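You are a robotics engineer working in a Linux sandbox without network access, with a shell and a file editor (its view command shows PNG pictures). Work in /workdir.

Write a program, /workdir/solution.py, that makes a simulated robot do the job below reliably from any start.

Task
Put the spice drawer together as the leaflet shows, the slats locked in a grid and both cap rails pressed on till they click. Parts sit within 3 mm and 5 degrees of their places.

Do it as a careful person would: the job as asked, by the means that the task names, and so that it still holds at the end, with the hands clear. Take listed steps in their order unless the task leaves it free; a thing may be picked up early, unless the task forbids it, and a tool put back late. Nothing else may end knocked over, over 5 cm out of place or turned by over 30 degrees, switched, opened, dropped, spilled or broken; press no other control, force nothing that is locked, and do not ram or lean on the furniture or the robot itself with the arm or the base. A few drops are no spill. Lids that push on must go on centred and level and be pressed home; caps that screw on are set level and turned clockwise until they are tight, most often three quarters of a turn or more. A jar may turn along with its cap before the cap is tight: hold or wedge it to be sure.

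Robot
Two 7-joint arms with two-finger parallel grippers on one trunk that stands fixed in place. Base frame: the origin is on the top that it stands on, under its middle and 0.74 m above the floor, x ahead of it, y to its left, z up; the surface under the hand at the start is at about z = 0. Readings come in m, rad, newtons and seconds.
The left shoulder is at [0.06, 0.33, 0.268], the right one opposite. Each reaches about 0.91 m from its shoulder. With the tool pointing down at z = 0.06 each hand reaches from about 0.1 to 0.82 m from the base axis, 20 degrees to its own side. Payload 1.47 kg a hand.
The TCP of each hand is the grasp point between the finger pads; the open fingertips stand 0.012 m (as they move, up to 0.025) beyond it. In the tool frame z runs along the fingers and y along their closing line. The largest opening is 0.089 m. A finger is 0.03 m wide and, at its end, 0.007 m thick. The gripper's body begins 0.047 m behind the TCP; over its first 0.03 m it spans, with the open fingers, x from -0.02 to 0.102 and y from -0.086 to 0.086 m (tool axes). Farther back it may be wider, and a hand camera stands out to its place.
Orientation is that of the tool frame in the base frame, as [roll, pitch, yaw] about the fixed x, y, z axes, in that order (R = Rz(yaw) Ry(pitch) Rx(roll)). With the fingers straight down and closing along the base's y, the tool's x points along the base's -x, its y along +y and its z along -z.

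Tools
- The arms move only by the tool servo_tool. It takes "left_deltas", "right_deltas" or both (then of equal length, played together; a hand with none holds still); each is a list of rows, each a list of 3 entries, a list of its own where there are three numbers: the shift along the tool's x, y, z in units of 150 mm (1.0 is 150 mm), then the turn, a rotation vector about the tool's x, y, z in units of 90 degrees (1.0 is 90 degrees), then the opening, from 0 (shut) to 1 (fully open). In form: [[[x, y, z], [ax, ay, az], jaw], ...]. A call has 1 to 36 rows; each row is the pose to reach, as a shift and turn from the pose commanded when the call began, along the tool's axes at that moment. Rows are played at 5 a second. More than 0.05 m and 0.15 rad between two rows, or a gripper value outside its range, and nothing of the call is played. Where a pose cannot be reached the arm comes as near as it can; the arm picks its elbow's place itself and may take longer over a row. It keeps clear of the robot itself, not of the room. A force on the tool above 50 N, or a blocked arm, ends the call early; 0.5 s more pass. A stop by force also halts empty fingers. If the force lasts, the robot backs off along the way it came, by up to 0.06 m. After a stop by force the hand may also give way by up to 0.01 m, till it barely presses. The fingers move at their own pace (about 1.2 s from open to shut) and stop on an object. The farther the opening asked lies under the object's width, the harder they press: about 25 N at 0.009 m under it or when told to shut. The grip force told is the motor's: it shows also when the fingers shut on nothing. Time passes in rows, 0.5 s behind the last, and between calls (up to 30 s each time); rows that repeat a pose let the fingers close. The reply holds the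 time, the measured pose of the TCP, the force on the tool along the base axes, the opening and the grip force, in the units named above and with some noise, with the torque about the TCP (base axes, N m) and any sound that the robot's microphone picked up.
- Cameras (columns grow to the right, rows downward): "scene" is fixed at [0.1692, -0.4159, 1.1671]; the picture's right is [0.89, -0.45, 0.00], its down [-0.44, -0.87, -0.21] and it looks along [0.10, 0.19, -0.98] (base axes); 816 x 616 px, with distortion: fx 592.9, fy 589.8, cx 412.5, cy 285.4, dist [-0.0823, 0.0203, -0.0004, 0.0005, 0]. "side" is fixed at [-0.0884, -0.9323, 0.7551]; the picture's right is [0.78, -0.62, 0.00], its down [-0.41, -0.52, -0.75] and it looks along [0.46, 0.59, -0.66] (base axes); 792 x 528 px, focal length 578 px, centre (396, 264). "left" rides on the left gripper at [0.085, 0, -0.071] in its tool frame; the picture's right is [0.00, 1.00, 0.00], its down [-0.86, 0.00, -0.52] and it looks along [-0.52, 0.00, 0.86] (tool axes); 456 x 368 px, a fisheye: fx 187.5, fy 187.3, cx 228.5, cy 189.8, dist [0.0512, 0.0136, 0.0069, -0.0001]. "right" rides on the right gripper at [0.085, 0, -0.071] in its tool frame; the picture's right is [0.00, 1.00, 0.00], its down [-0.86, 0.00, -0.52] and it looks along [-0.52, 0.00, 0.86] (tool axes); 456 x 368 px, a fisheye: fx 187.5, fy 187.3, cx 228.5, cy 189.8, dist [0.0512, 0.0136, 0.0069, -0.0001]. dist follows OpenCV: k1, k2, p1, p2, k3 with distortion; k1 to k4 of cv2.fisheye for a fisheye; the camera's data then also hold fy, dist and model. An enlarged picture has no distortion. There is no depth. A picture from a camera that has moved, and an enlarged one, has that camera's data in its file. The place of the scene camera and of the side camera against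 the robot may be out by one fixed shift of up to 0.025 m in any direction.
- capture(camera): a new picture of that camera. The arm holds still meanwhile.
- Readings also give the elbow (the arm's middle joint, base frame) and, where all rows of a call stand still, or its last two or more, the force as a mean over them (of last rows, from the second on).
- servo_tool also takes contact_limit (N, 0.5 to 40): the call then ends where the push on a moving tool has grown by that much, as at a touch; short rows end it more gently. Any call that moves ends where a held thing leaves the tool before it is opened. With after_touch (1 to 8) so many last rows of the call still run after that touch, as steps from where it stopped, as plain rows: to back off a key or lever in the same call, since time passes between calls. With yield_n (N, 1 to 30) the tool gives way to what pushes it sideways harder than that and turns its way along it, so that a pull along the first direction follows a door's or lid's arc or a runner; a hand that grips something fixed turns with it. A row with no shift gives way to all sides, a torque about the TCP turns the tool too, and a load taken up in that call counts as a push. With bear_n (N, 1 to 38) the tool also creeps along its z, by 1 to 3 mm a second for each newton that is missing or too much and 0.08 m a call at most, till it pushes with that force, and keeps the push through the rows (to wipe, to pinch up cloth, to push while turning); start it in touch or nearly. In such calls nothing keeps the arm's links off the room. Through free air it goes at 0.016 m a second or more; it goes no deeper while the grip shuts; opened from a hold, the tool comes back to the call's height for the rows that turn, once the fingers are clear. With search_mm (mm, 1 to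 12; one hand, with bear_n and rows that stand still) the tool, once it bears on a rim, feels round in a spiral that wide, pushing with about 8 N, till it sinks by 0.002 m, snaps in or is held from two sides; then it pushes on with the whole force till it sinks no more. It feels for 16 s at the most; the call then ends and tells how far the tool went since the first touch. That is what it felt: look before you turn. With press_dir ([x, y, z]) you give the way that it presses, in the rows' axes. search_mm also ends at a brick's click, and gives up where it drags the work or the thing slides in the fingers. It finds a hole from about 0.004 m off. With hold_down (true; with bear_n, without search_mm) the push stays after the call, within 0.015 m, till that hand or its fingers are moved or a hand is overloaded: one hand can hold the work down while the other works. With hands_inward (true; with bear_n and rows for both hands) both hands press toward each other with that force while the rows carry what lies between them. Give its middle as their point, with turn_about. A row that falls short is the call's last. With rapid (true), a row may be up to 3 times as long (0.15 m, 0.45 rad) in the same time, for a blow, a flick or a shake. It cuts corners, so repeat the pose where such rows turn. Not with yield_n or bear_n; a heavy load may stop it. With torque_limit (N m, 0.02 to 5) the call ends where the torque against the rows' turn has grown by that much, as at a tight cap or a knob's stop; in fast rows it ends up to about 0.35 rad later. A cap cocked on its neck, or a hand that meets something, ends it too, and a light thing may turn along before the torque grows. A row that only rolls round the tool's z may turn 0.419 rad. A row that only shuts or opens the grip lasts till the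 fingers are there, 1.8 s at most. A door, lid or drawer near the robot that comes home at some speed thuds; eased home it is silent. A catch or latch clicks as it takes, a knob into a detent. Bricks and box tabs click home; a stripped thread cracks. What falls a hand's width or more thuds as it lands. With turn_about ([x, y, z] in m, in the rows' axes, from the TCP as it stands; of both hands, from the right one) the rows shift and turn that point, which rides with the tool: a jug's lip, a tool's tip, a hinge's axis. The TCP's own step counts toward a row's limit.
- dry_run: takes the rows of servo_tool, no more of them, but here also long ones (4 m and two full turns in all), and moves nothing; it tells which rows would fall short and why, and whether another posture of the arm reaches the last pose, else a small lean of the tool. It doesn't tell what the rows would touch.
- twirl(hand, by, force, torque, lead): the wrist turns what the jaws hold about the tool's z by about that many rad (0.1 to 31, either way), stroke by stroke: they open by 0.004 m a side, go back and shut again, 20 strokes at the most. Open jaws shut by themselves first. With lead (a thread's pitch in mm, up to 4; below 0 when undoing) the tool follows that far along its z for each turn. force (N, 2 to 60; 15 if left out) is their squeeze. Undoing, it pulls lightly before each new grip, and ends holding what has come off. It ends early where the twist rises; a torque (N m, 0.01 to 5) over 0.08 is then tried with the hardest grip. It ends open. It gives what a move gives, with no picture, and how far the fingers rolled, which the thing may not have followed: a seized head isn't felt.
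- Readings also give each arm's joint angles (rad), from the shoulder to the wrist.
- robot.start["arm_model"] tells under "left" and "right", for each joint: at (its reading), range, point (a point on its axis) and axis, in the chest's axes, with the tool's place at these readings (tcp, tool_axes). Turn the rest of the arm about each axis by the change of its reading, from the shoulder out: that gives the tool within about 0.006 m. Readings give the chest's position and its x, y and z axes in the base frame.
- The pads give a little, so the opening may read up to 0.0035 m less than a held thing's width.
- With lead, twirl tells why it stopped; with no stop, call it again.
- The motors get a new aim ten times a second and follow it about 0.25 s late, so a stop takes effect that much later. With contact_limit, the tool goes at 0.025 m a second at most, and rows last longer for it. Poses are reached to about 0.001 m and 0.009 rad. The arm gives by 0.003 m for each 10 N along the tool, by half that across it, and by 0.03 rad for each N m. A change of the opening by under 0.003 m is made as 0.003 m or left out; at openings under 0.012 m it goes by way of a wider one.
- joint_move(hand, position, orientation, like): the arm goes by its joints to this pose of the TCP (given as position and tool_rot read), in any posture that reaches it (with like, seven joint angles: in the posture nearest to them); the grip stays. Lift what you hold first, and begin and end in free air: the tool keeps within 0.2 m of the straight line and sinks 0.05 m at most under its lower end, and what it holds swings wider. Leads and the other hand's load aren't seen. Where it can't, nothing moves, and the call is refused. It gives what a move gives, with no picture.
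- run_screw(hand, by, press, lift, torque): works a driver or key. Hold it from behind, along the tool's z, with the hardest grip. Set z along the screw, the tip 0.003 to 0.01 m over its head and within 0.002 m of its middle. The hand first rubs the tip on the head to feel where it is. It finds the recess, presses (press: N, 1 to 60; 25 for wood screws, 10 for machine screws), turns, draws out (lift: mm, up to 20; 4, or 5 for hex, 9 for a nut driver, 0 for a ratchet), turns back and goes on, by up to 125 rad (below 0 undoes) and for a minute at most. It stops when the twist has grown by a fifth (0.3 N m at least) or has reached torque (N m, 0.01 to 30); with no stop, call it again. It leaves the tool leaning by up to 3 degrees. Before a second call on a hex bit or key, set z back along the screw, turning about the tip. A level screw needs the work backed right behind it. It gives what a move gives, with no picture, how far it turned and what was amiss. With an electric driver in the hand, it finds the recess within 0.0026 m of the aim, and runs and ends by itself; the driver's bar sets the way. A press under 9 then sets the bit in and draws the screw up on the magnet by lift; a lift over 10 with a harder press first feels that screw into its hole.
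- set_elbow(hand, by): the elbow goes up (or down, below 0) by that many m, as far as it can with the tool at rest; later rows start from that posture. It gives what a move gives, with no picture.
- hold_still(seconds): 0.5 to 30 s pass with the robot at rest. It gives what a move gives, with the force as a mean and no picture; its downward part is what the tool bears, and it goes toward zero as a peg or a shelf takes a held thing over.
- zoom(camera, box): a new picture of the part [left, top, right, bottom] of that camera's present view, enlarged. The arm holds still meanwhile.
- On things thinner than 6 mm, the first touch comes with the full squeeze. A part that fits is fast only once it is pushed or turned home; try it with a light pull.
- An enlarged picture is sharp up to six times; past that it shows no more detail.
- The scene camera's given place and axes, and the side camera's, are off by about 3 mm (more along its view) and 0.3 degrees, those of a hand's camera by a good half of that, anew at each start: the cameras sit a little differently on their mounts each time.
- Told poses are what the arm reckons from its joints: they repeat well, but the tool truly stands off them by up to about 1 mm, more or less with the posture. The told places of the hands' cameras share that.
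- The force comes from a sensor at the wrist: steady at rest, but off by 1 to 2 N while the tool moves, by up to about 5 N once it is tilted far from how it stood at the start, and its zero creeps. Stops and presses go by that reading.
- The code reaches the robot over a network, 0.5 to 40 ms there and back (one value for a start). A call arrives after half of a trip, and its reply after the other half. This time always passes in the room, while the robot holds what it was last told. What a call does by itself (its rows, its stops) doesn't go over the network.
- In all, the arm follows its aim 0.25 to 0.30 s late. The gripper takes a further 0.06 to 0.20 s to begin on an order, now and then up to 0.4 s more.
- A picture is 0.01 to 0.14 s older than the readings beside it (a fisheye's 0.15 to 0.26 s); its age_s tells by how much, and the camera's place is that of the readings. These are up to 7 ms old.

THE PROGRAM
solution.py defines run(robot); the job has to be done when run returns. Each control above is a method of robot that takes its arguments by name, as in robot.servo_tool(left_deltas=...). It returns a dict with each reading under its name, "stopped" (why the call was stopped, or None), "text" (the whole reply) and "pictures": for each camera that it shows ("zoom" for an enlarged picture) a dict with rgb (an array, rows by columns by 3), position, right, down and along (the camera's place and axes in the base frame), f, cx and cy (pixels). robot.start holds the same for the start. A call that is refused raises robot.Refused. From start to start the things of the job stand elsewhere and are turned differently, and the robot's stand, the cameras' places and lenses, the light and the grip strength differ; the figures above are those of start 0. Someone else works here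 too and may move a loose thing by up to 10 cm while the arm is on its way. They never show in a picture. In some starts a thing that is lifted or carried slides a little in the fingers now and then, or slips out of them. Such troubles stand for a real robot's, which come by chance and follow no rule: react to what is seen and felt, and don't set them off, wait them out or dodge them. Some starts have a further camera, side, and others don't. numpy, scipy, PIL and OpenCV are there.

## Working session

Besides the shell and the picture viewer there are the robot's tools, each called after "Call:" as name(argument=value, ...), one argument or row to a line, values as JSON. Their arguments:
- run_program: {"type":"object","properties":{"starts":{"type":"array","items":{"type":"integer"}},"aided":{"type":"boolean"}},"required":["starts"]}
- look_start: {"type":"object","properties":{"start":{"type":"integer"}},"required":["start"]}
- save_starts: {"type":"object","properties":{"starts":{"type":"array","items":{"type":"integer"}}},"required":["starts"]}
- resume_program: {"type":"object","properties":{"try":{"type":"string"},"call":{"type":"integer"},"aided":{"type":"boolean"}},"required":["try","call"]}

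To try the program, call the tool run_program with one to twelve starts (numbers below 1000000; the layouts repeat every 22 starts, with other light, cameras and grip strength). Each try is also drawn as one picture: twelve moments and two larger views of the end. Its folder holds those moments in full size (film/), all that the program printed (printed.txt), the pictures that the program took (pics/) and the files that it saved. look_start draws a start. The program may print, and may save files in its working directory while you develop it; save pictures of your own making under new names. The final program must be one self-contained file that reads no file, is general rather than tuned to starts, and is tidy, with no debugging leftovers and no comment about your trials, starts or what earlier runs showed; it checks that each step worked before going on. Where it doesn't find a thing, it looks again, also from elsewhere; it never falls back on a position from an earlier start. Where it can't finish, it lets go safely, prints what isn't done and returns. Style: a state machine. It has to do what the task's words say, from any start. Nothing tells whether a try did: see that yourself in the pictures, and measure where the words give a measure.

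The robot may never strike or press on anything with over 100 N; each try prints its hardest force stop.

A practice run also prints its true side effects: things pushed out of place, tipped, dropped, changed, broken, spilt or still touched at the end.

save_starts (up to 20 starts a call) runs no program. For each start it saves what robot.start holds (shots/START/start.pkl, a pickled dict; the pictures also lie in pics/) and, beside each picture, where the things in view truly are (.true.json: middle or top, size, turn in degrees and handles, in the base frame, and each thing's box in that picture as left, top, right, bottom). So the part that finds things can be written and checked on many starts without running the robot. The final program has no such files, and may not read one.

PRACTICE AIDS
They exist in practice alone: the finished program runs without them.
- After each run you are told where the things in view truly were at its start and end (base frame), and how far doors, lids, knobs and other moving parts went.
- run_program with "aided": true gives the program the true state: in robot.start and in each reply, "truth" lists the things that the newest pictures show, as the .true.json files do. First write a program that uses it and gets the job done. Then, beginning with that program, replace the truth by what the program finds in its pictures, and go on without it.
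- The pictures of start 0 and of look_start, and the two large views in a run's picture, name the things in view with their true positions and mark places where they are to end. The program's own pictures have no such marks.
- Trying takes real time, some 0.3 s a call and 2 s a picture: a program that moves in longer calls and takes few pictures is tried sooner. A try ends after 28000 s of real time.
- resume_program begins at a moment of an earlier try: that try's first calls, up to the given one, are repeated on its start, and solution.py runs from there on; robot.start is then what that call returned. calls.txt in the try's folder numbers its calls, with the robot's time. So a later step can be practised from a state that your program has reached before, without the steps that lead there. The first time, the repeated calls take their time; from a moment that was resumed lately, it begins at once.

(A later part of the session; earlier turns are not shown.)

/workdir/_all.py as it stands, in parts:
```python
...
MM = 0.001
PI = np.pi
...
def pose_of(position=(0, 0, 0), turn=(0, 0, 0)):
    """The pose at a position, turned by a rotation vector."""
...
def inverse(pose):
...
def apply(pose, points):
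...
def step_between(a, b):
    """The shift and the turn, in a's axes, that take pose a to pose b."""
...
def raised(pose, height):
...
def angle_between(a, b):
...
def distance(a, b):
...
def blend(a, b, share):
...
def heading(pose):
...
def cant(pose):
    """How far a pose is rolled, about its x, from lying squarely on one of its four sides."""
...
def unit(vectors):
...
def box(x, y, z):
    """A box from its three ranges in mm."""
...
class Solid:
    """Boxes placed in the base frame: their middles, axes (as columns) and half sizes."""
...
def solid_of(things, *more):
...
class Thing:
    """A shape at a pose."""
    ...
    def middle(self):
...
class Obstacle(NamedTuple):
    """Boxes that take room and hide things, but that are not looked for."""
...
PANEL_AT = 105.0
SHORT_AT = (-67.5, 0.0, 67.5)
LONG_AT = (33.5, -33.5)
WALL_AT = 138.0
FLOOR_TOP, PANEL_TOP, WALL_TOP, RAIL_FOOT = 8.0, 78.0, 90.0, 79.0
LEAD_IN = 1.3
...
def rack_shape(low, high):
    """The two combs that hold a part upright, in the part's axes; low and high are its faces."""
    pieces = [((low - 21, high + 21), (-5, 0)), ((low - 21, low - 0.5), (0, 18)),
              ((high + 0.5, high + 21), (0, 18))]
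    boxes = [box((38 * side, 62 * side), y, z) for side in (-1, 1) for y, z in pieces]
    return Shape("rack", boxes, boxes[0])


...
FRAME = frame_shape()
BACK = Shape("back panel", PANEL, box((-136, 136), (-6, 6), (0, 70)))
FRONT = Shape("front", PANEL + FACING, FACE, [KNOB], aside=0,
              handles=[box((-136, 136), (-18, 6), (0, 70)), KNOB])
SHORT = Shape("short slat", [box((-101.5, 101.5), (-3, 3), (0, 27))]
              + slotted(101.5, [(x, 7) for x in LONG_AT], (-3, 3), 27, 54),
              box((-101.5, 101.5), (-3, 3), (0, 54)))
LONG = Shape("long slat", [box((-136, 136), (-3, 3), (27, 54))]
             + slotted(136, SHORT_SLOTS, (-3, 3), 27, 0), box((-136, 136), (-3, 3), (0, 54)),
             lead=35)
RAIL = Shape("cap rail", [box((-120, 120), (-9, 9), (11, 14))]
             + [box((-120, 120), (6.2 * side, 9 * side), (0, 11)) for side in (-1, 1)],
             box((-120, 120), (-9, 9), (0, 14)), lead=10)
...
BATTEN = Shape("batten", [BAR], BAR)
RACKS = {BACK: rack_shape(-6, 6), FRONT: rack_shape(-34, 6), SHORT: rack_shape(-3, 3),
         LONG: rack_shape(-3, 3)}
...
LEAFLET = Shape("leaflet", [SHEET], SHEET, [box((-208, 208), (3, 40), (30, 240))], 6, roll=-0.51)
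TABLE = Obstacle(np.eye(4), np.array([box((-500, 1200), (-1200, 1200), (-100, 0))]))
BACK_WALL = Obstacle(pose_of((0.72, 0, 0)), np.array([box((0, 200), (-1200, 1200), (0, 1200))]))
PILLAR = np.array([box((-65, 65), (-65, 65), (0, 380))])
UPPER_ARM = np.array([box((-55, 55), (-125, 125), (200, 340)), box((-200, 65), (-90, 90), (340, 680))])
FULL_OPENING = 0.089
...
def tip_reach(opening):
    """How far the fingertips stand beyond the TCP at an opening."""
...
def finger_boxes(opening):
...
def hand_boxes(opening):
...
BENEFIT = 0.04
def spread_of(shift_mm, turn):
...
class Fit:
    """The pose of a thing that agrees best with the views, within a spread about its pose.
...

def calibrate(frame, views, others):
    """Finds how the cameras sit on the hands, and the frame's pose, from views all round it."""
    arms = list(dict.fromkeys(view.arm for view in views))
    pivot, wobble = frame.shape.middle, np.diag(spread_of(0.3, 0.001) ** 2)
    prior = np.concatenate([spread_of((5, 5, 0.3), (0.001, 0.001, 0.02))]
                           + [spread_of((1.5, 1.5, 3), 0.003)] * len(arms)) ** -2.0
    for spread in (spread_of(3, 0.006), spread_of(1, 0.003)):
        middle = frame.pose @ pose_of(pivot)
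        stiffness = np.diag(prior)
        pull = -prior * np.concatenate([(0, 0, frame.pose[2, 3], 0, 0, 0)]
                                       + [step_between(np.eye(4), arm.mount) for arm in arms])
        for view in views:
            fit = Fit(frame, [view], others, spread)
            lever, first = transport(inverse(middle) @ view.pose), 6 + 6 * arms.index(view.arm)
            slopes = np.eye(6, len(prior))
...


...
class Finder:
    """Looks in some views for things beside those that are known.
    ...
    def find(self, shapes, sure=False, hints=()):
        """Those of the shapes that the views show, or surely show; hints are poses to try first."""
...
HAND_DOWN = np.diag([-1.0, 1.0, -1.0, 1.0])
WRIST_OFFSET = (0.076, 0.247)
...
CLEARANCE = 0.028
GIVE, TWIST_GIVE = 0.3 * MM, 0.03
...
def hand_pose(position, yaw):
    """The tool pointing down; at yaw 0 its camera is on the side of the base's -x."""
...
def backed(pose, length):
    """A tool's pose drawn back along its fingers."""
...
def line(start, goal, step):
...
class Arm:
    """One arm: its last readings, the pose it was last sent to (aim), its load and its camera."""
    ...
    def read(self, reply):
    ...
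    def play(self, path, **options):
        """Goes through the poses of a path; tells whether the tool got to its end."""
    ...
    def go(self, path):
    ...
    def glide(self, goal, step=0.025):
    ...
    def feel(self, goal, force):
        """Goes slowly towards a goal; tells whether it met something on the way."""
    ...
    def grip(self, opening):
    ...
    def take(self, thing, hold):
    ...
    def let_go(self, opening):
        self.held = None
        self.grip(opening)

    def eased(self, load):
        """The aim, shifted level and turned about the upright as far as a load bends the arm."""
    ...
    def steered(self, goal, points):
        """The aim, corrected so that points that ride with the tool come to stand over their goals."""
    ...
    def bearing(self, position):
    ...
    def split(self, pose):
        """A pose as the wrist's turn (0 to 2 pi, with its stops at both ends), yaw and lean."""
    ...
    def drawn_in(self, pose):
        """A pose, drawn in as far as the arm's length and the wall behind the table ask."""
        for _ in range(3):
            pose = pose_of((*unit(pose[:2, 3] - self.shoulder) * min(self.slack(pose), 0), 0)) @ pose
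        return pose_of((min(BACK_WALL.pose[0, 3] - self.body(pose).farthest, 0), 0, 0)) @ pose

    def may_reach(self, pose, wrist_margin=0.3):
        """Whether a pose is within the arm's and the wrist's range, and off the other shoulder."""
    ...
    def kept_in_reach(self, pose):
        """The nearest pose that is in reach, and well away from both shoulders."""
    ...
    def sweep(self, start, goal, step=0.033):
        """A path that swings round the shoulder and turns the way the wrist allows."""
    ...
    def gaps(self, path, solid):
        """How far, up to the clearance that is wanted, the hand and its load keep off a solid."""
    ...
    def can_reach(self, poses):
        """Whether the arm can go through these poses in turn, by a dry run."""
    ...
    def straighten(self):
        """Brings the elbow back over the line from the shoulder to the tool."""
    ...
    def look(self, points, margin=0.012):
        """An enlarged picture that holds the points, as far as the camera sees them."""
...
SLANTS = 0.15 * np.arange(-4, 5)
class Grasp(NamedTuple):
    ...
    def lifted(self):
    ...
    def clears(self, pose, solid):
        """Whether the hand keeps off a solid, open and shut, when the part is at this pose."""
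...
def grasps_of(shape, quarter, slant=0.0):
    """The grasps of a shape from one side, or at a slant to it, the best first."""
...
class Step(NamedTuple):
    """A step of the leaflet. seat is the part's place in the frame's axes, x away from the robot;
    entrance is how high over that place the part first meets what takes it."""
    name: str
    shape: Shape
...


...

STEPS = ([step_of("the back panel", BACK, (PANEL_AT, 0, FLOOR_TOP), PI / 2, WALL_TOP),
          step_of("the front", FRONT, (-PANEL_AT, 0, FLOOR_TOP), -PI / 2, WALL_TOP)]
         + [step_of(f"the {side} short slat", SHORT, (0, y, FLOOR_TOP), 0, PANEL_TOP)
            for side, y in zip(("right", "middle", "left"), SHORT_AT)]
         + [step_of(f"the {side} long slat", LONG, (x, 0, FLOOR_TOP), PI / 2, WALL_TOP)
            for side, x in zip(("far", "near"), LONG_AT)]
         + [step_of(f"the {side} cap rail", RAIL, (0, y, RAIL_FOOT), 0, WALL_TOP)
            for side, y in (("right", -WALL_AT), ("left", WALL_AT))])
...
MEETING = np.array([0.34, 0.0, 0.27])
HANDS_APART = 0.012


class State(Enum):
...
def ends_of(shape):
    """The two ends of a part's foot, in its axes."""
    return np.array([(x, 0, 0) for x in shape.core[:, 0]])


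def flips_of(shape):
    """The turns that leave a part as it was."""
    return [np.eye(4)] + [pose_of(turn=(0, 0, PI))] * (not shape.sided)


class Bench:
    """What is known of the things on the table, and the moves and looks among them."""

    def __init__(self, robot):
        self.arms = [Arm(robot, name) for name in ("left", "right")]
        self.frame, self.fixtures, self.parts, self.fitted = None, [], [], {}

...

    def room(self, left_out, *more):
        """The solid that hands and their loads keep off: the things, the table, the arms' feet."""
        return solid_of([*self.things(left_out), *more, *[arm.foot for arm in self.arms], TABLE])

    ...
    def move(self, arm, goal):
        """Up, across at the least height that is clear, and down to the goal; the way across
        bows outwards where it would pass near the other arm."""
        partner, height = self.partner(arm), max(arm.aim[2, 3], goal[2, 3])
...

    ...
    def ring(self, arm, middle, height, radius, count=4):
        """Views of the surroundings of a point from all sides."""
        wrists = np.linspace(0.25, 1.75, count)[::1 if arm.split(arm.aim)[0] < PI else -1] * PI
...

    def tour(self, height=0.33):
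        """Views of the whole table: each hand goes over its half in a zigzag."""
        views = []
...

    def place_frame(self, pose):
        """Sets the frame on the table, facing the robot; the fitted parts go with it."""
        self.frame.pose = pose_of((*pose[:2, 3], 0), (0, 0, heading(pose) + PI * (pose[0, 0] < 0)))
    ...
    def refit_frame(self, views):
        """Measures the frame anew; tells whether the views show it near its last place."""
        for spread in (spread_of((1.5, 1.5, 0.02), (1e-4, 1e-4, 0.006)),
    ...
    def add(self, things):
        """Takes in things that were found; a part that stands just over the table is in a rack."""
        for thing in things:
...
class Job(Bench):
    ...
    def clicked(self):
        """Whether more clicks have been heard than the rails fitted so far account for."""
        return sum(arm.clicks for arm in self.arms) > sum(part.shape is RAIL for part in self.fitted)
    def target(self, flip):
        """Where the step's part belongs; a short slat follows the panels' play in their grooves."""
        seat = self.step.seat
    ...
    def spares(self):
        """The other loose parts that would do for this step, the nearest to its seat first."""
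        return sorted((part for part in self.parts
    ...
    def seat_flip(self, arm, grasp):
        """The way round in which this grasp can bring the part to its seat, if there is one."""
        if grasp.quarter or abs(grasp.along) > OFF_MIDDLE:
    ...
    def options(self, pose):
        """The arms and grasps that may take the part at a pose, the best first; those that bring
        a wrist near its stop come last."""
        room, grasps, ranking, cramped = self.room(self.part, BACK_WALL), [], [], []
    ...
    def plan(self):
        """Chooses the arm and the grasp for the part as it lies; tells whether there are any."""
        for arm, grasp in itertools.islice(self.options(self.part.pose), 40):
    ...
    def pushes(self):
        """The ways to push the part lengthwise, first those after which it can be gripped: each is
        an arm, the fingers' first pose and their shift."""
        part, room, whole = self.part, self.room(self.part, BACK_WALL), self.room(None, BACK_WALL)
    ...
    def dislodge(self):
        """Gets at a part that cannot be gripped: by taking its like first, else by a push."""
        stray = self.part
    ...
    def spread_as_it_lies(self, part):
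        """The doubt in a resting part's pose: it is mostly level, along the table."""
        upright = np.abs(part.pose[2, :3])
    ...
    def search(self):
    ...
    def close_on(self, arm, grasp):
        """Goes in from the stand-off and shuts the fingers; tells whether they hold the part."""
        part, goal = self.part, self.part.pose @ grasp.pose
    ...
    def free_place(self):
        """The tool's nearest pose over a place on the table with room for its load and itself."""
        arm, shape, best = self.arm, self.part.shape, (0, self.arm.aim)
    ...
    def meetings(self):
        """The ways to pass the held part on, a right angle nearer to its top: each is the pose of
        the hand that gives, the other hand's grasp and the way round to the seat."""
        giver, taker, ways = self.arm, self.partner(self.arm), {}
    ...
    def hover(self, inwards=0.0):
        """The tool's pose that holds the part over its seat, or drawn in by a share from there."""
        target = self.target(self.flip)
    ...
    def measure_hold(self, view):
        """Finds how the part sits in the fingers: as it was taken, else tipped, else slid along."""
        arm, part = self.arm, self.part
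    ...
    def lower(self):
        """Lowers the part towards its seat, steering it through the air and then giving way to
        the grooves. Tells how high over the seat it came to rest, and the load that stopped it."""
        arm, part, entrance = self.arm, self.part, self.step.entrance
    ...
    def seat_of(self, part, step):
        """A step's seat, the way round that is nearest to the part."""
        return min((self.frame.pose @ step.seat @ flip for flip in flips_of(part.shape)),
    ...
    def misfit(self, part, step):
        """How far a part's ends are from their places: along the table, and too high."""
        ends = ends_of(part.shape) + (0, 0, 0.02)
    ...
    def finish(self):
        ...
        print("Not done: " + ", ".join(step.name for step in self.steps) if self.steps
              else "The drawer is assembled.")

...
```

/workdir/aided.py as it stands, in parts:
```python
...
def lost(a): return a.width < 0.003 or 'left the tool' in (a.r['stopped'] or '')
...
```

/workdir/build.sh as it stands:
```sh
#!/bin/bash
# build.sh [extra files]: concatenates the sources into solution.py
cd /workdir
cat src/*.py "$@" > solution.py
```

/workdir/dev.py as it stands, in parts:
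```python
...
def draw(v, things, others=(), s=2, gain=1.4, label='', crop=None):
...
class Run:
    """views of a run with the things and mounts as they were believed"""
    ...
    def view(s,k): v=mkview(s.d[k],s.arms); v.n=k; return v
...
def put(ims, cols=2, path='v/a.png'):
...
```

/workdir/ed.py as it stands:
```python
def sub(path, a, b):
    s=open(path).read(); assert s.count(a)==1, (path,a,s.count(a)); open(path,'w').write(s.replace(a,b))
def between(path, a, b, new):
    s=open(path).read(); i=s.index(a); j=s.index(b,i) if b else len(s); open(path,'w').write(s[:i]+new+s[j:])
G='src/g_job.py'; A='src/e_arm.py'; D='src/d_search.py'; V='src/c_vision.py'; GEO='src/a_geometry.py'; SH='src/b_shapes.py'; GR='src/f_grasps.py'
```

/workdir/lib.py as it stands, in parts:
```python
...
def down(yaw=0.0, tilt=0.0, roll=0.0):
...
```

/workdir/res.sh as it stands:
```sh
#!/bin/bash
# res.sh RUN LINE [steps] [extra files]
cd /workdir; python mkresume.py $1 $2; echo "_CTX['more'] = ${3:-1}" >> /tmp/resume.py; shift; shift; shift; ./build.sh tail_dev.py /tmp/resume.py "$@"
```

```bash
cd /workdir && python ph.py 032_start14 1
```

```text
1 DISLODGE [the far long slat] call 925 (324.2 -415.5 20.0 | 90.00 0.06 173.46)
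2 LOCATE [the far long slat] call 926 (329.6 -434.7 3.5 | -0.02 0.01 -0.02)
4 PICK [the far long slat] call 929 (329.9 -433.8 3.6 | -0.02 0.00 -0.02)
    grasp right q 0 along 35 open 30 w 6.1 (35.0 0.0 52.8 | 180.00 0.00 -0.00)
6 ALIGN [the far long slat] call 935 (329.4 -433.0 33.6 | 0.21 -0.23 -0.17)
9 INSERT [the far long slat] call 938 (342.3 -182.4 120.5 | -0.02 -0.16 89.04)
24 VERIFY [the far long slat] call 957 (349.5 -182.5 8.0 | 0.00 0.00 89.34)
29 CHOOSE [the near long slat] call 962 (350.0 -182.0 7.9 | -0.04 0.08 89.30)
30 LOCATE [the near long slat] call 962 (324.2 -415.5 20.0 | 90.00 0.06 173.46)
32 PICK [the near long slat] call 965 (324.0 -414.7 19.4 | 90.00 0.18 173.42)
    grasp right q 3 along -115 open 78 w 52.0 (-115.0 12.1 27.0 | -90.00 0.00 180.00)
34 HAND_OVER [the near long slat] call 971 (324.2 -414.7 49.9 | 89.91 0.30 173.41)
    ! right stopped in row 1 (right hand): the held thing left the tool; the commanded pose is now the measured one
    ** Dropped ['(279.6 559.9 330.3 | -179.91 -0.23 -0.06)', '(441.6 -401.0 66.9 | -179.91 -0.23 -6.59)']
    grasp right q 3 along -115 open 78 w 0.0 (-115.0 12.1 27.0 | -90.00 0.00 180.00)
38 SEARCH [the near long slat] call 973 (324.3 -414.6 54.2 | 89.91 0.30 173.41)
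47 LOCATE [the near long slat] call 993 (326.2 -417.0 19.8 | 90.00 0.19 173.86)
49 PICK [the near long slat] call 996 (326.4 -416.2 19.7 | 90.00 0.25 173.86)
    grasp right q 3 along -110 open 78 w 53.6 (-110.0 12.1 27.0 | -90.00 0.00 180.00)
51 HAND_OVER [the near long slat] call 1002 (326.0 -415.9 49.4 | 90.02 0.30 173.70)
    grasp left q 0 along -35 open 30 w 6.1 (-35.0 0.0 52.8 | 180.00 0.00 180.00)
54 ALIGN [the near long slat] call 1019 (268.3 16.8 215.8 | 0.09 -0.20 176.45)
57 INSERT [the near long slat] call 1022 (288.5 -181.8 118.9 | 0.09 -0.00 89.62)
72 VERIFY [the near long slat] call 1041 (282.3 -180.3 8.0 | 0.00 0.00 89.34)
77 FINISH [the right cap rail] call 1046 (282.7 -181.5 7.9 | -0.02 0.11 89.41)
```

```bash
cd /workdir && ./res.sh 028_start14 797 1
```

```text
DISLODGE [the near long slat] call 1083 t=2577 cpu=708
```

Call:
resume_program(
  try="028_start14",
  call=1083,
)

```text
start 14: the program ran to its end; ended at 2736 s after 81 calls; force stops 0; side effects: none; picture: runs/033_start14/film.png
truly, at the start (base frame, m): drawer back panel middle [0.33, 0.025, 0.04], turned 180.0 degrees; spice drawer front middle [0.33, -0.499, 0.055], turned 0.0 degrees; short divider slat middle [0.33, 0.078, 0.032], turned 0.0 degrees; short divider slat middle [0.33, 0.126, 0.032], turned 0.0 degrees; short divider slat middle [0.33, 0.174, 0.032], turned 0.0 degrees; long divider slat middle [0.33, -0.385, 0.032], turned 0.0 degrees; long divider slat middle [0.33, -0.433, 0.032], turned 0.0 degrees; cap rail middle [0.293, 0.28, 0.007], turned 91.0 degrees; cap rail middle [0.362, -0.676, 0.007], turned 88.0 degrees; drawer leaflet middle [0.602, -0.094, 0.133], turned -88.0 degrees; drawer frame middle [0.315, -0.18, 0.046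], turned -90.0 degrees
truly, at the end (base frame, m): drawer back panel middle [0.421, -0.183, 0.043], turned 89.0 degrees; spice drawer front middle [0.19, -0.18, 0.058], turned -91.0 degrees; short divider slat middle [0.316, -0.249, 0.035], turned 0.0 degrees; short divider slat middle [0.317, -0.115, 0.035], turned 0.0 degrees; short divider slat middle [0.316, -0.182, 0.035], turned 0.0 degrees; long divider slat middle [0.283, -0.182, 0.035], turned 89.0 degrees; long divider slat middle [0.35, -0.181, 0.035], turned 90.0 degrees; cap rail middle [0.293, 0.28, 0.007], turned 91.0 degrees; cap rail middle [0.362, -0.676, 0.007], turned 88.0 degrees
Not done: the right cap rail, the left cap rail
extra {'dislodge': 1, 'search': 1, 'locate': -8, 'pick': -8, 'hand_over': 1, 'align': -8, 'insert': -8, 'verify': -8} t=2736 cpu=18
```

```bash
cd /workdir && python ph.py 033_start14 1; ./res.sh 028_start3 467 2
```

```text
1 DISLODGE [the near long slat] call 1085 (283.7 -411.5 19.6 | -90.00 -0.41 -6.45)
2 SEARCH [the near long slat] call 1085 (283.7 -411.5 19.6 | -90.00 -0.41 -6.45)
11 LOCATE [the near long slat] call 1105 (283.6 -411.5 19.6 | -90.00 -0.38 -6.48)
13 PICK [the near long slat] call 1108 (284.0 -410.9 19.8 | -90.01 -0.35 -6.62)
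    grasp right q 1 along 130 open 60 w 54.1 (130.0 -14.7 24.8 | -81.41 0.00 0.00)
15 HAND_OVER [the near long slat] call 1114 (284.0 -411.2 48.9 | -90.02 -0.49 -6.47)
    grasp left q 0 along -35 open 30 w 6.1 (-35.0 0.0 52.8 | 180.00 0.00 180.00)
18 ALIGN [the near long slat] call 1133 (292.8 12.7 217.1 | 0.02 -0.13 0.26)
21 INSERT [the near long slat] call 1136 (288.9 -183.1 122.2 | 0.21 0.27 89.42)
37 VERIFY [the near long slat] call 1156 (282.5 -180.1 8.0 | 0.00 0.00 89.35)
42 FINISH [the right cap rail] call 1161 (282.5 -180.8 7.6 | -0.01 0.10 89.35)
DISLODGE [the far long slat] call 667 t=1506 cpu=409
```

Call:
resume_program(
  try="028_start3",
  call=667,
)

```text
start 3: the program ran to its end; ended at 1719 s after 114 calls; force stops 0; side effects: none; picture: runs/034_start3/film.png
truly, at the start (base frame, m): drawer back panel middle [0.33, 0.025, 0.04], turned 180.0 degrees; spice drawer front middle [0.403, -0.673, 0.05], turned 0.0 degrees; short divider slat middle [0.33, 0.078, 0.032], turned 0.0 degrees; short divider slat middle [0.33, 0.126, 0.032], turned 0.0 degrees; short divider slat middle [0.33, 0.174, 0.032], turned 0.0 degrees; long divider slat middle [0.33, -0.385, 0.032], turned 0.0 degrees; long divider slat middle [0.33, -0.433, 0.032], turned 0.0 degrees; cap rail middle [0.232, 0.268, 0.007], turned -88.0 degrees; cap rail middle [0.437, -0.562, 0.007], turned -94.0 degrees; drawer leaflet middle [0.608, -0.163, 0.133], turned -89.0 degrees; drawer frame middle [0.315, -0.18, 0.046], turned -90.0 degrees
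truly, at the end (base frame, m): drawer back panel middle [0.419, -0.181, 0.043], turned 90.0 degrees; spice drawer front middle [0.188, -0.18, 0.058], turned -90.0 degrees; short divider slat middle [0.315, -0.113, 0.035], turned 0.0 degrees; short divider slat middle [0.315, -0.247, 0.035], turned 0.0 degrees; short divider slat middle [0.315, -0.18, 0.035], turned 0.0 degrees; long divider slat middle [0.282, -0.179, 0.035], turned -90.0 degrees; long divider slat middle [0.349, -0.18, 0.035], turned 90.0 degrees; cap rail middle [0.232, 0.268, 0.007], turned -88.0 degrees; cap rail middle [0.437, -0.562, 0.007], turned -94.0 degrees
Not done: the right cap rail, the left cap rail
extra {'dislodge': 1, 'locate': -7, 'pick': -7, 'align': -7, 'insert': -7, 'verify': -7, 'choose': -9, 'hand_over': 2} t=1719 cpu=11
```

```bash
cd /workdir && python ph.py 034_start3 1; ./res.sh 028_start8 329 1
```

```text
1 DISLODGE [the far long slat] call 669 (341.0 -380.9 31.9 | -121.43 -0.49 0.09)
2 LOCATE [the far long slat] call 670 (330.8 -433.5 5.3 | 0.05 0.08 -179.90)
4 PICK [the far long slat] call 673 (329.6 -434.0 5.2 | 0.05 0.10 -179.72)
    grasp right q 0 along -35 open 30 w 6.0 (-35.0 0.0 52.8 | 180.00 0.00 180.00)
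6 ALIGN [the far long slat] call 679 (329.7 -433.9 35.0 | 0.09 0.10 -179.60)
9 INSERT [the far long slat] call 682 (340.5 -180.4 119.0 | -0.20 0.11 -89.71)
23 VERIFY [the far long slat] call 700 (348.4 -180.5 8.0 | 0.00 0.00 -89.90)
28 CHOOSE [the near long slat] call 705 (348.6 -179.8 7.5 | 0.10 -0.03 -89.84)
29 LOCATE [the near long slat] call 705 (341.0 -380.9 31.9 | -121.43 -0.49 0.09)
31 PICK [the near long slat] call 708 (341.5 -381.0 30.3 | -121.67 -0.21 -0.07)
    grasp right q 2 along 90 open 18 w 6.0 (90.0 -0.0 -10.8 | -0.00 0.00 0.00)
33 HAND_OVER [the near long slat] call 714 (341.1 -380.1 60.1 | -121.70 -0.15 -0.29)
    grasp left q 1 along -70 open 78 w 53.5 (-70.0 -12.1 27.0 | 90.00 0.00 -180.00)
36 HAND_OVER [the near long slat] call 732 (331.1 -10.4 247.1 | -90.21 0.02 0.21)
    grasp right q 0 along 35 open 30 w 6.0 (35.0 0.0 52.8 | 180.00 0.00 -0.00)
39 ALIGN [the near long slat] call 751 (323.8 -12.8 221.1 | 0.02 -0.17 -179.91)
42 INSERT [the near long slat] call 755 (288.1 -180.2 118.2 | 0.03 -0.06 -89.97)
57 VERIFY [the near long slat] call 774 (280.8 -179.9 8.0 | 0.00 0.00 -89.84)
62 FINISH [the right cap rail] call 779 (281.6 -180.4 7.4 | 0.01 -0.05 -89.76)
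DISLODGE [the left short slat] call 382 t=824 cpu=236
```

Call:
resume_program(
  try="028_start8",
  call=382,
)

```text
start 8: the program ran to its end; ended at 1079 s after 108 calls; force stops 0; side effects: none; picture: runs/035_start8/film.png
truly, at the start (base frame, m): drawer back panel middle [0.33, 0.025, 0.04], turned 180.0 degrees; spice drawer front middle [0.33, -0.499, 0.055], turned 0.0 degrees; short divider slat middle [0.33, 0.078, 0.032], turned 0.0 degrees; short divider slat middle [0.33, 0.126, 0.032], turned 0.0 degrees; short divider slat middle [0.33, 0.174, 0.032], turned 0.0 degrees; long divider slat middle [0.33, -0.385, 0.032], turned 0.0 degrees; long divider slat middle [0.33, -0.433, 0.032], turned 0.0 degrees; cap rail middle [0.35, 0.315, 0.007], turned 91.0 degrees; cap rail middle [0.337, -0.668, 0.007], turned -59.0 degrees; drawer leaflet middle [0.586, -0.13, 0.133], turned -91.0 degrees; drawer frame middle [0.315, -0.18, 0.046], turned -90.0 degrees
truly, at the end (base frame, m): drawer back panel middle [0.419, -0.181, 0.043], turned 90.0 degrees; spice drawer front middle [0.188, -0.181, 0.058], turned -90.0 degrees; short divider slat middle [0.294, 0.0, 0.026], turned 1.0 degrees; short divider slat middle [0.314, -0.248, 0.035], turned 0.0 degrees; short divider slat middle [0.314, -0.114, 0.035], turned 0.0 degrees; long divider slat middle [0.33, -0.385, 0.032], turned 0.0 degrees; long divider slat middle [0.33, -0.431, 0.032], turned 0.0 degrees; cap rail middle [0.35, 0.315, 0.007], turned 91.0 degrees; cap rail middle [0.337, -0.668, 0.007], turned -59.0 degrees
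Not done: the far long slat, the near long slat, the right cap rail, the left cap rail
extra {'dislodge': 1, 'search': 1, 'locate': -8, 'pick': -8, 'hand_over': 2, 'align': -8, 'insert': -8, 'verify': -8} t=1079 cpu=19
```

```bash
cd /workdir && python ph.py 035_start8 1
```

```text
1 DISLODGE [the left short slat] call 384 (336.1 53.6 26.0 | -90.00 0.16 179.65)
2 SEARCH [the left short slat] call 393 (298.9 53.9 26.0 | -90.00 0.16 179.65)
14 LOCATE [the left short slat] call 413 (325.4 239.9 39.9 | -132.62 0.63 179.60)
16 PICK [the left short slat] call 417 (326.1 240.3 39.2 | -132.15 0.43 -179.76)
    grasp left q 2 along -70 open 30 w 6.0 (-70.0 -0.0 -10.8 | 0.00 0.00 180.00)
18 HAND_OVER [the left short slat] call 423 (326.6 240.9 69.1 | -132.30 0.54 -179.86)
    grasp right q 1 along 70 open 78 w 54.0 (70.0 -12.1 27.0 | 90.00 0.00 -180.00)
21 HAND_OVER [the left short slat] call 440 (339.4 9.1 246.9 | -90.21 -0.15 179.20)
    grasp left q 0 along 0 open 30 w 6.0 (0.0 0.0 52.8 | 180.00 0.00 180.00)
24 ALIGN [the left short slat] call 460 (304.6 13.2 222.2 | 0.02 -0.15 -0.02)
27 INSERT [the left short slat] call 463 (313.2 -125.3 104.0 | -0.09 -0.37 179.75)
42 VERIFY [the left short slat] call 482 (314.5 -112.5 8.0 | 0.00 0.00 179.78)
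47 FINISH [the far long slat] call 487 (314.4 -114.0 8.4 | 0.10 0.04 -179.95)
```

```bash
cd /workdir && ls runs | tail -8 && sed -n 1,16p runs/035_start8/log.txt | cut -c1-200; python - <<'E'
from dev import *
r=Run('runs/035_start8'); ims=[]
for k in (0,3):
    v=r.view(k); im=draw(v,[],s=1,label='035 %d %s'%(k,v.tag)); ims.append(cv2.resize(im,(620,int(620*im.shape[0]/im.shape[1]))))
import re
L=open('runs/028_start8/log.txt').read().splitlines()
v=[int(m[1]) for l in L[:329] for m in [re.search(r' v(\d+)-',l)] if m][-1]
r=Run('runs/028_start8'); vv=r.view(v); im=draw(vv,[],s=1,label='028 %d %s'%(v,vv.tag)); ims.append(cv2.resize(im,(620,int(620*im.shape[0]/im.shape[1]))))
put(ims,3)
E
sed -n 296,385p runs/028_start8/calls.txt | cut -c1-150 | head -5; sed -n 296,385p runs/035_start8/calls.txt | cut -c1-150 | head -5
```

```text
028_start8
029_start14
030_start14
031_start1
032_start14
033_start14
034_start3
035_start8
DISLODGE [the left short slat] call 384 t=854 cpu=1
SEARCH [the left short slat] call 393 t=881 cpu=3
    fit frame v0-6 (314.1 -179.4 -0.0 | 0.00 -0.00 -0.08) step [ 0.1 -0.1 -0.   0.  -0.   0.8] sup 0.51 end 0.46 n 1901 ev 312
    fit leaflet v0-6 (490.3 -127.9 2.1 | -29.38 0.28 -90.75) step [-0.6  0.1 -1.1  6.8  3.7  0.9] sup 0.90 end 0.87 n 644 ev 352
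    fit long slat v0-6 (330.0 -385.8 5.2 | -1.94 0.13 -0.06) step [ -0.1   0.1   0.9 -34.1   1.   -0.4] sup 0.56 end 0.47 n 443 ev 93
    fit cap rail v0-6 (349.9 315.9 -1.0 | -4.26 -0.16 -178.33) step [ -0.4  -0.4  -1.  -74.2  -2.8   3. ] sup 0.64 end 0.72 n 1215 ev 358
    fit cap rail v0-6 (335.5 -668.1 -2.5 | -2.83 -0.18 30.80) step [ -0.4   2.   -2.8 -49.2  -0.4   0.5] sup 0.56 end 0.44 n 257 ev 54
    fit long slat v0-6 (329.2 -430.7 0.5 | -1.95 0.00 179.90) step [  1.2  -1.3  -3.4 -34.5   0.2  -0.7] sup 0.60 end 0.71 n 469 ev 115
    fit short slat v0-6 (313.9 -109.5 10.7 | 7.40 -0.41 -0.33) step [ -0.4  -0.5   2.4 129.1  -7.4  -2.1] sup 0.12 end 0.09 n 1503 ev -344
    fit short slat v0-6 (338.7 54.7 27.5 | -91.14 0.12 179.76) step [ -2.8  -1.   -1.2 -19.9  -1.5   0.2] sup 0.16 end 0.09 n 1500 ev -292
    fit short slat v0-6 (293.6 55.0 26.0 | -91.18 0.14 -179.91) step [  5.2   0.5  -1.1 -20.6  -7.7  -0.5] sup 0.20 end 0.25 n 1507 ev -231
    fit short slat v0-6 (325.4 239.9 39.1 | -132.62 0.63 179.60) step [ -0.5  -1.4  -0.4  68.8   1.  -20.2] sup 0.82 end 0.81 n 1426 ev 671
    fit short slat v0-6 (325.6 200.2 2.5 | 47.49 0.40 179.74) step [-0.1 -0.1 -0.   1.9 -0.9  4.6] sup 0.67 end 0.44 n 1455 ev 470
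LOCATE [the left short slat] call 413 t=911 cpu=14
    fit short slat v7-7 (326.1 240.3 39.2 | -132.15 0.43 -179.76) step [ -0.8   0.6   0.1   8.1  -6.  -10.1] sup 0.69 end 0.66 n 205 ev 71
PICK [the left short slat] call 417 t=933 cpu=15
296 665.7 s dry_run
297 674.3 s servo_tool
298 674.3 s zoom
299 675.7 s servo_tool
300 678.2 s servo_tool
296 665.3 s dry_run
297 673.9 s servo_tool
298 673.9 s zoom
299 675.3 s servo_tool
300 677.8 s servo_tool
```

View /workdir/v/a.png

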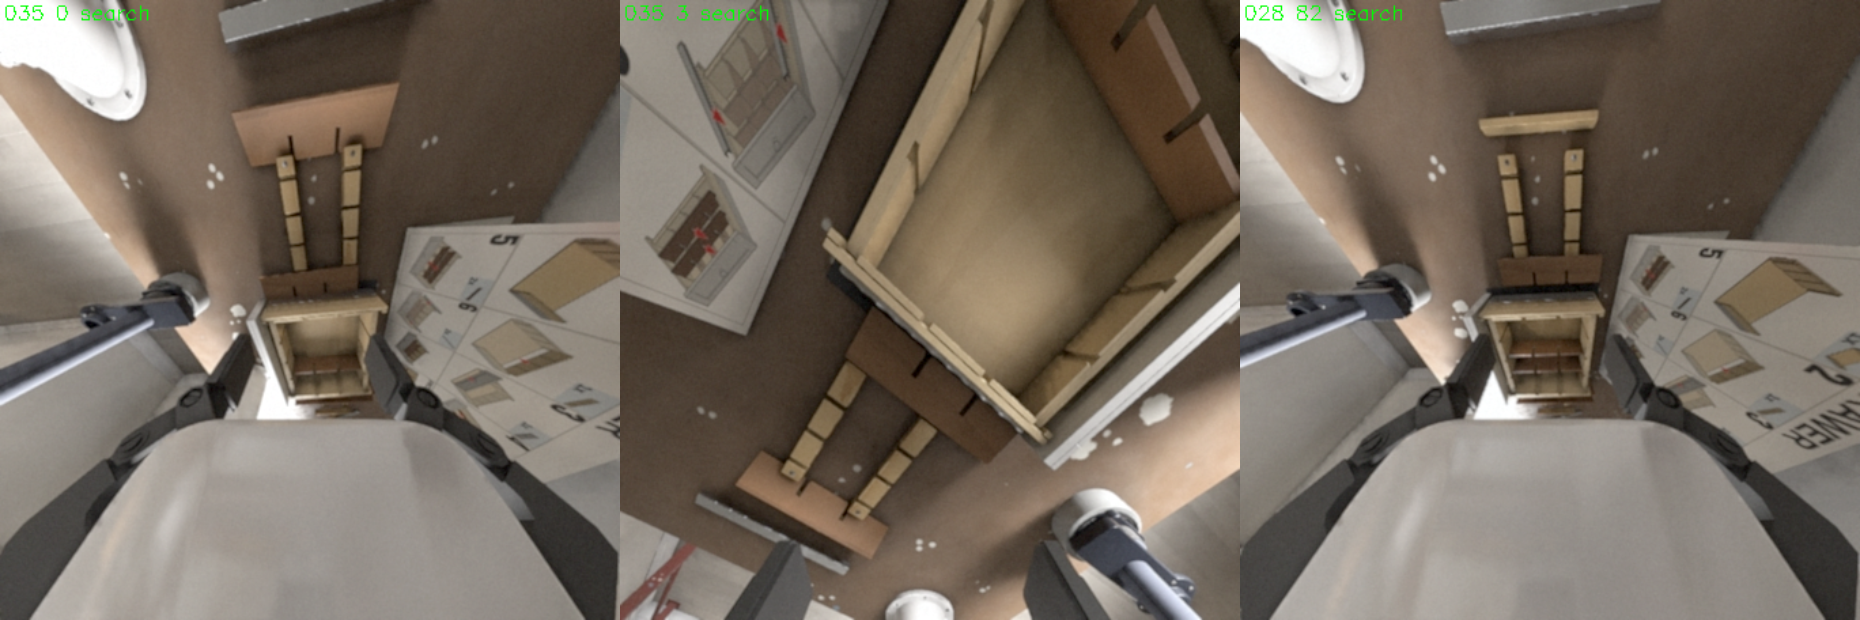

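```bash
cd /workdir && for r in runs/026_* runs/028_start12 runs/028_start16 runs/017_start2[3468]; do echo -n "$r: "; awk '/^INSPECT/{f=1;next} /^FINISH/{f=0} f&&/fit /{for(i=1;i<=NF;i++) if($i=="sup") printf "%s ", $(i+1)} f&&!/fit /{printf "| "}' $r/log.txt; echo; done
```

```text
runs/026_start29: | | | | 0.63 | 0.73 | 0.68 | 0.63 | 0.52 | 0.73 | 0.75 | 0.76 | 0.77 | 
runs/026_start30: | | | | 0.65 | 0.72 | 0.73 | 0.74 | 0.59 | 0.80 | 0.79 | 0.77 | 0.79 | 
runs/026_start31: | | | | 0.61 | 0.72 | 0.66 | 0.65 | 0.57 | 0.71 | 0.75 | 0.75 | 0.79 | 
runs/026_start32: | | | | 0.58 | 0.68 | 0.61 | 0.57 | 0.50 | 0.66 | 0.69 | 0.76 | 0.75 | 
runs/026_start33: | | | | 0.67 | 0.70 | 0.70 | 0.71 | 0.56 | 0.75 | 0.76 | 0.78 | 0.83 | 
runs/026_start34: | | | | 0.59 | 0.70 | 0.66 | 0.63 | 0.54 | 0.70 | 0.72 | 0.73 | 0.74 | 
runs/028_start12: 0.63 0.62 | 0.72 0.72 | 0.72 0.69 | 0.75 0.74 | 0.57 0.57 | 0.78 0.77 | 0.76 0.74 | 0.78 0.77 | 0.82 0.76 | 
runs/028_start16: 0.59 0.57 | 0.69 0.69 | 0.68 0.65 | 0.63 0.62 | 0.55 0.50 | 0.67 0.66 | 0.70 0.68 | 0.78 0.77 | 0.69 0.63 | 
runs/017_start23: 
runs/017_start24: 0.64 | 0.70 | 0.67 | 0.69 | 0.57 | 0.72 | 0.74 | 0.77 | 0.80 | 
runs/017_start26: | | | | 0.57 | 0.71 | 0.66 | 0.61 | 0.51 | 0.71 | 0.72 | 0.68 | 0.69 | 
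runs/017_start28: 0.66 | 0.73 | 0.67 | 0.68 | 0.54 | 0.72 | 0.75 | 0.80 | 0.81 | 
```

```bash
cd /workdir && grep -n "def " src/g_job.py | wc -l; awk 'length>110{print FILENAME": "FNR": "length}' src/*.py | head -40; awk 'length>100' src/*.py | wc -l
```

```text
62
src/d_search.py: 186: 112
src/d_search.py: 198: 116
src/d_search.py: 229: 113
src/d_search.py: 231: 111
src/e_arm.py: 84: 114
src/f_grasps.py: 40: 112
src/f_grasps.py: 53: 114
src/f_grasps.py: 58: 116
src/f_grasps.py: 63: 118
src/g_job.py: 277: 111
src/g_job.py: 378: 116
src/g_job.py: 396: 116
src/g_job.py: 414: 119
src/g_job.py: 464: 116
79
```

```bash
cd /workdir && rm -rf src_bak5 && cp -r src src_bak5 && cat > src/g_job.py <<'E'


# ---------------------------------------------------------------- the leaflet and the bench

class Step(NamedTuple):
    """A step of the leaflet. seat is the part's place in the frame's axes, x away from the robot;
    entrance is how high over that place the part first meets what takes it."""
    name: str
    shape: Shape
    seat: np.ndarray
    entrance: float


def step_of(name, shape, place, yaw, meets):
    return Step(name, shape, pose_of(np.array(place) * MM, (0, 0, yaw)), (meets - place[2]) * MM)


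STEPS = ([step_of("the back panel", BACK, (PANEL_AT, 0, FLOOR_TOP), PI / 2, WALL_TOP),
          step_of("the front", FRONT, (-PANEL_AT, 0, FLOOR_TOP), -PI / 2, WALL_TOP)]
         + [step_of(f"the {side} short slat", SHORT, (0, y, FLOOR_TOP), 0, PANEL_TOP)
            for side, y in zip(("right", "middle", "left"), SHORT_AT)]
         + [step_of(f"the {side} long slat", LONG, (x, 0, FLOOR_TOP), PI / 2, WALL_TOP)
            for side, x in zip(("far", "near"), LONG_AT)]
         + [step_of(f"the {side} cap rail", RAIL, (0, y, RAIL_FOOT), 0, WALL_TOP)
            for side, y in (("right", -WALL_AT), ("left", WALL_AT))])
KIT = [LEAFLET, FRONT, BACK, LONG, LONG, RAIL, RAIL, SHORT, SHORT, SHORT, BATTEN, BATTEN]
TOURS = {"left": (0.43, -0.125), "right": (-0.68, -0.125)}  # the range of y that each hand surveys


def core_corners(thing):
    return apply(thing.pose, list(itertools.product(*thing.shape.core.T)))


def ends_of(shape):
    """The two ends of a part's foot, in its axes."""
    return np.array([(x, 0, 0) for x in shape.core[:, 0]])


def flips_of(shape):
    """The turns that leave a part as it was."""
    return [np.eye(4)] + [pose_of(turn=(0, 0, PI))] * (not shape.sided)


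def resting_spread(part):
    """The doubt in a resting part's pose: it is mostly level, along the table."""
    upright = np.abs(part.pose[2, :3])
    roll = 0.03 * (abs(cant(part.pose)) > 0.02)
    return spread_of(2.5 - 1.8 * upright, 0.003 + 0.012 * upright + (roll, 0, 0))


class Bench:
    """What is known of the things on the table, and the moves and looks among them.

    fitted holds the parts that are built in, each with its place in the frame's axes.
    """

    def __init__(self, robot):
        self.arms = [Arm(robot, name) for name in ("left", "right")]
        self.frame, self.fixtures, self.parts, self.fitted = None, [], [], {}

    def things(self, *left_out):
        return [thing for thing in [self.frame] + self.fixtures + self.parts
                if thing and thing not in left_out]

    def room(self, left_out, *more):
        """The solid that hands and their loads keep off: the things, the table, the arms' feet."""
        return solid_of([*self.things(left_out), *more, *[arm.foot for arm in self.arms], TABLE])

    def partner(self, arm):
        return self.arms[arm is self.arms[0]]

    def nearest_arms(self, position):
        return sorted(self.arms, key=lambda arm: np.linalg.norm(position[:2] - arm.shoulder))

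    def move(self, arm, goal):
        """Up, across at the least height that is clear, and down to the goal; the way across
        bows outwards where it would pass near the other arm."""
        partner, height = self.partner(arm), max(arm.aim[2, 3], goal[2, 3])
        start = raised(arm.aim, height - arm.aim[2, 3])
        across = [start] + arm.sweep(start, raised(goal, height - goal[2, 3]))
        bowed = [pose_of((min(0.07, 0.005 * len(across)) * np.sin(share), 0, 0)) @ pose
                 for share, pose in zip(np.linspace(0, PI, len(across)), across)]
        limb, room = solid_of([partner.upper_arm]), self.room(arm.held, partner.hand)
        across = max(across, bowed, key=lambda path: arm.gaps(path, limb).mean())
        widest, best = -np.inf, across
        for rise in np.arange(0, 0.25, 0.02):
            path = [raised(pose, rise) for pose in across]
            gap = arm.gaps(map(arm.drawn_in, path), room).min()
            if gap > widest + MM:
                widest, best = gap, path
            if gap == CLEARANCE:
                break
        arm.go(line(arm.aim, best[0], 0.02) + best + best[-1:] + line(best[-1], goal, 0.025))

    def park(self, arm):
        if distance(arm.aim, arm.home) > 0.01:
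            self.move(arm, arm.home)
            arm.straighten()

    def views_from(self, arm, poses, points):
        """Views of some points from the poses, or from as near to them as the arm gets."""
        self.park(self.partner(arm))
        views = []
        for pose in poses:
            try:
                self.move(arm, arm.kept_in_reach(pose))
            except Blocked:
                if np.linalg.norm(arm.load[:3]) > 10 or "force" in arm.stopped:
                    raise
            views.append(arm.look(points))
        return views

    def ring(self, arm, middle, height, radius, count=4):
        """Views of the surroundings of a point from all sides."""
        wrists = np.linspace(0.25, 1.75, count)[::1 if arm.split(arm.aim)[0] < PI else -1] * PI
        poses = [hand_pose((*middle[:2], height + 0.03 * (k % 2)), arm.bearing(middle) + wrist)
                 for k, wrist in enumerate(wrists)]
        points = [(middle[0] + radius * np.cos(turn), middle[1] + radius * np.sin(turn), 0.05)
                  for turn in np.arange(8) * PI / 4]
        return self.views_from(arm, poses, points)

    def tour(self, height=0.33):
        """Views of the whole table: each hand goes over its half in a zigzag."""
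        views = []
        for arm in sorted(self.arms, key=lambda arm: distance(arm.aim, arm.home)):
            self.park(arm)
        for arm in self.arms:
            for k, y in enumerate(np.linspace(*TOURS[arm.name], 7)):
                pose = hand_pose((0.27 + 0.18 * (k % 2), y, height), arm.side * PI / 2)
                points = [(x, y + aside * arm.side, 0.03)
                          for x in (0.12, 0.58) for aside in (-0.24, 0.2)]
                views += self.views_from(arm, [pose], points)
        return views

    def place_frame(self, pose):
        """Sets the frame on the table, facing the robot; the fitted parts go with it."""
        self.frame.pose = pose_of((*pose[:2, 3], 0), (0, 0, heading(pose) + PI * (pose[0, 0] < 0)))
        for part, place in self.fitted.items():
            part.pose = self.frame.pose @ place

    def refit_frame(self, views):
        """Measures the frame anew; tells whether the views show it near its last place."""
        for spread in (spread_of((1.5, 1.5, 0.02), (1e-4, 1e-4, 0.006)),
                       spread_of((8, 8, 0.02), (1e-4, 1e-4, 0.04))):
            fit = Fit(self.frame, views, self.things(self.frame), spread)
            if fit.support > 0.45:
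                self.place_frame(fit.pose)
                return True
        return False

    def add(self, things):
        """Takes in things that were found; a part that stands just over the table is in a rack."""
        for thing in things:
            (self.fixtures if thing.shape is BATTEN else self.parts).append(thing)
            standing = thing.pose[2, 2] > 0.99 and abs(thing.pose[2, 3] - RACK_FOOT * MM) < 0.0025
            if standing and thing.shape in RACKS:
                self.fixtures.append(Thing(RACKS[thing.shape], thing.pose))

    def missing(self):
        shapes = list(KIT)
        for thing in self.things():
            if thing.shape in shapes:
                shapes.remove(thing.shape)
        return shapes

    def look_for(self, shape, views, hints):
        """Finds a part that has got away, and the loose parts whose place it has taken. hints are
        poses at which it may be; the last of them is the one that it had before."""
        doubted = []
        for part in self.parts:
            if part not in self.fitted:
                fit = Fit(part, views, self.things(part), spread_of(2, (0.04, 0.01, 0.01)))
                if fit.seen > 200 and not fit.good:
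                    doubted.append(part)
        found = Finder(views, self.things(*doubted), hints[-1]).find([shape], hints=hints)
        self.parts += found
        for part in doubted:
            if solid_of([part]).gap(solid_of(found)) < -0.004:
                self.parts.remove(part)
                self.parts += Finder(views, self.things(), part.pose).find([part.shape], sure=True)
        return found

    def seat_of(self, part, step):
        """A step's seat, the way round that is nearest to the part."""
        return min((self.frame.pose @ step.seat @ flip for flip in flips_of(part.shape)),
                   key=lambda seat: angle_between(seat, part.pose))

    def misfit(self, part, step):
        """How far a part's ends are from their places: along the table, and too high."""
        ends = ends_of(part.shape) + (0, 0, 0.02)
        miss = apply(part.pose, ends) - apply(self.seat_of(part, step), ends)
        return np.array([np.linalg.norm(miss[:, :2], axis=1).max(), miss[:, 2].max()])

    def measure(self, part, step, views, needed=0.5):
        """Measures a part in or near its seat; tells whether the views show it well enough."""
        others = self.things(part)
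        free = Fit(part, views, others, spread_of((1.5, 1.2, 3), (0.01, 0.015, 0.006)))
        seated = Fit(Thing(part.shape, self.seat_of(part, step)), views, others,
                     spread_of((1, 0.8, 0.5), 0.003))
        fit = seated if seated.support > free.support - BENEFIT else free
        if fit.support > needed:
            part.pose = fit.pose
        return fit.support > needed


# ---------------------------------------------------------------- planning for one part

WORKSPACE = np.array([(0.14, -0.72), (0.66, 0.38)])  # where a part may be put down
HOVER = 0.03  # a part's height over its entrance while it is aligned
STAND_OFF = 0.06  # a hand's distance from a part while it takes a last look
OFF_MIDDLE = 0.051  # how far from its middle a part may be held while it is fitted
MEETING = np.array([0.34, 0.0, 0.27])  # where one hand passes a part to the other
HANDS_APART = 0.012


class Planner(Bench):
    """Chooses grasps, pushes, hand-overs and resting places for the part of the present step.

    arm and grasp hold the part or are about to; flip is the way round in which they can bring it
    to its seat, or None; spoilt holds poses of the tool at which a grasp has failed.
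    """

    def __init__(self, robot):
        super().__init__(robot)
        self.steps, self.spoilt = list(STEPS), []
        self.arm = self.part = self.grasp = self.flip = None

    @property
    def step(self):
        return self.steps[0]

    def target(self, flip):
        """Where the step's part belongs; a short slat follows the panels' play in their grooves."""
        seat = self.step.seat
        if self.step.shape is SHORT:
            back, front = (place[1, 3] for place in list(self.fitted.values())[:2])
            seat = (pose_of((0, (back + front) / 2, 0)) @ seat
                    @ pose_of(turn=(0, 0, (back - front) / (2 * PANEL_AT * MM))))
        return self.frame.pose @ seat @ flip

    def spares(self):
        """The other loose parts that would do for this step, the nearest to its seat first."""
        loose = [part for part in self.parts if part is not self.part and part not in self.fitted]
        return sorted((part for part in loose if part.shape is self.step.shape),
                      key=lambda part: distance(part.pose, self.frame.pose @ self.step.seat))

    def seat_flip(self, arm, grasp):
        """The way round in which this grasp can bring the part to its seat, if there is one."""
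        if grasp.quarter or abs(grasp.along) > OFF_MIDDLE:
            return None
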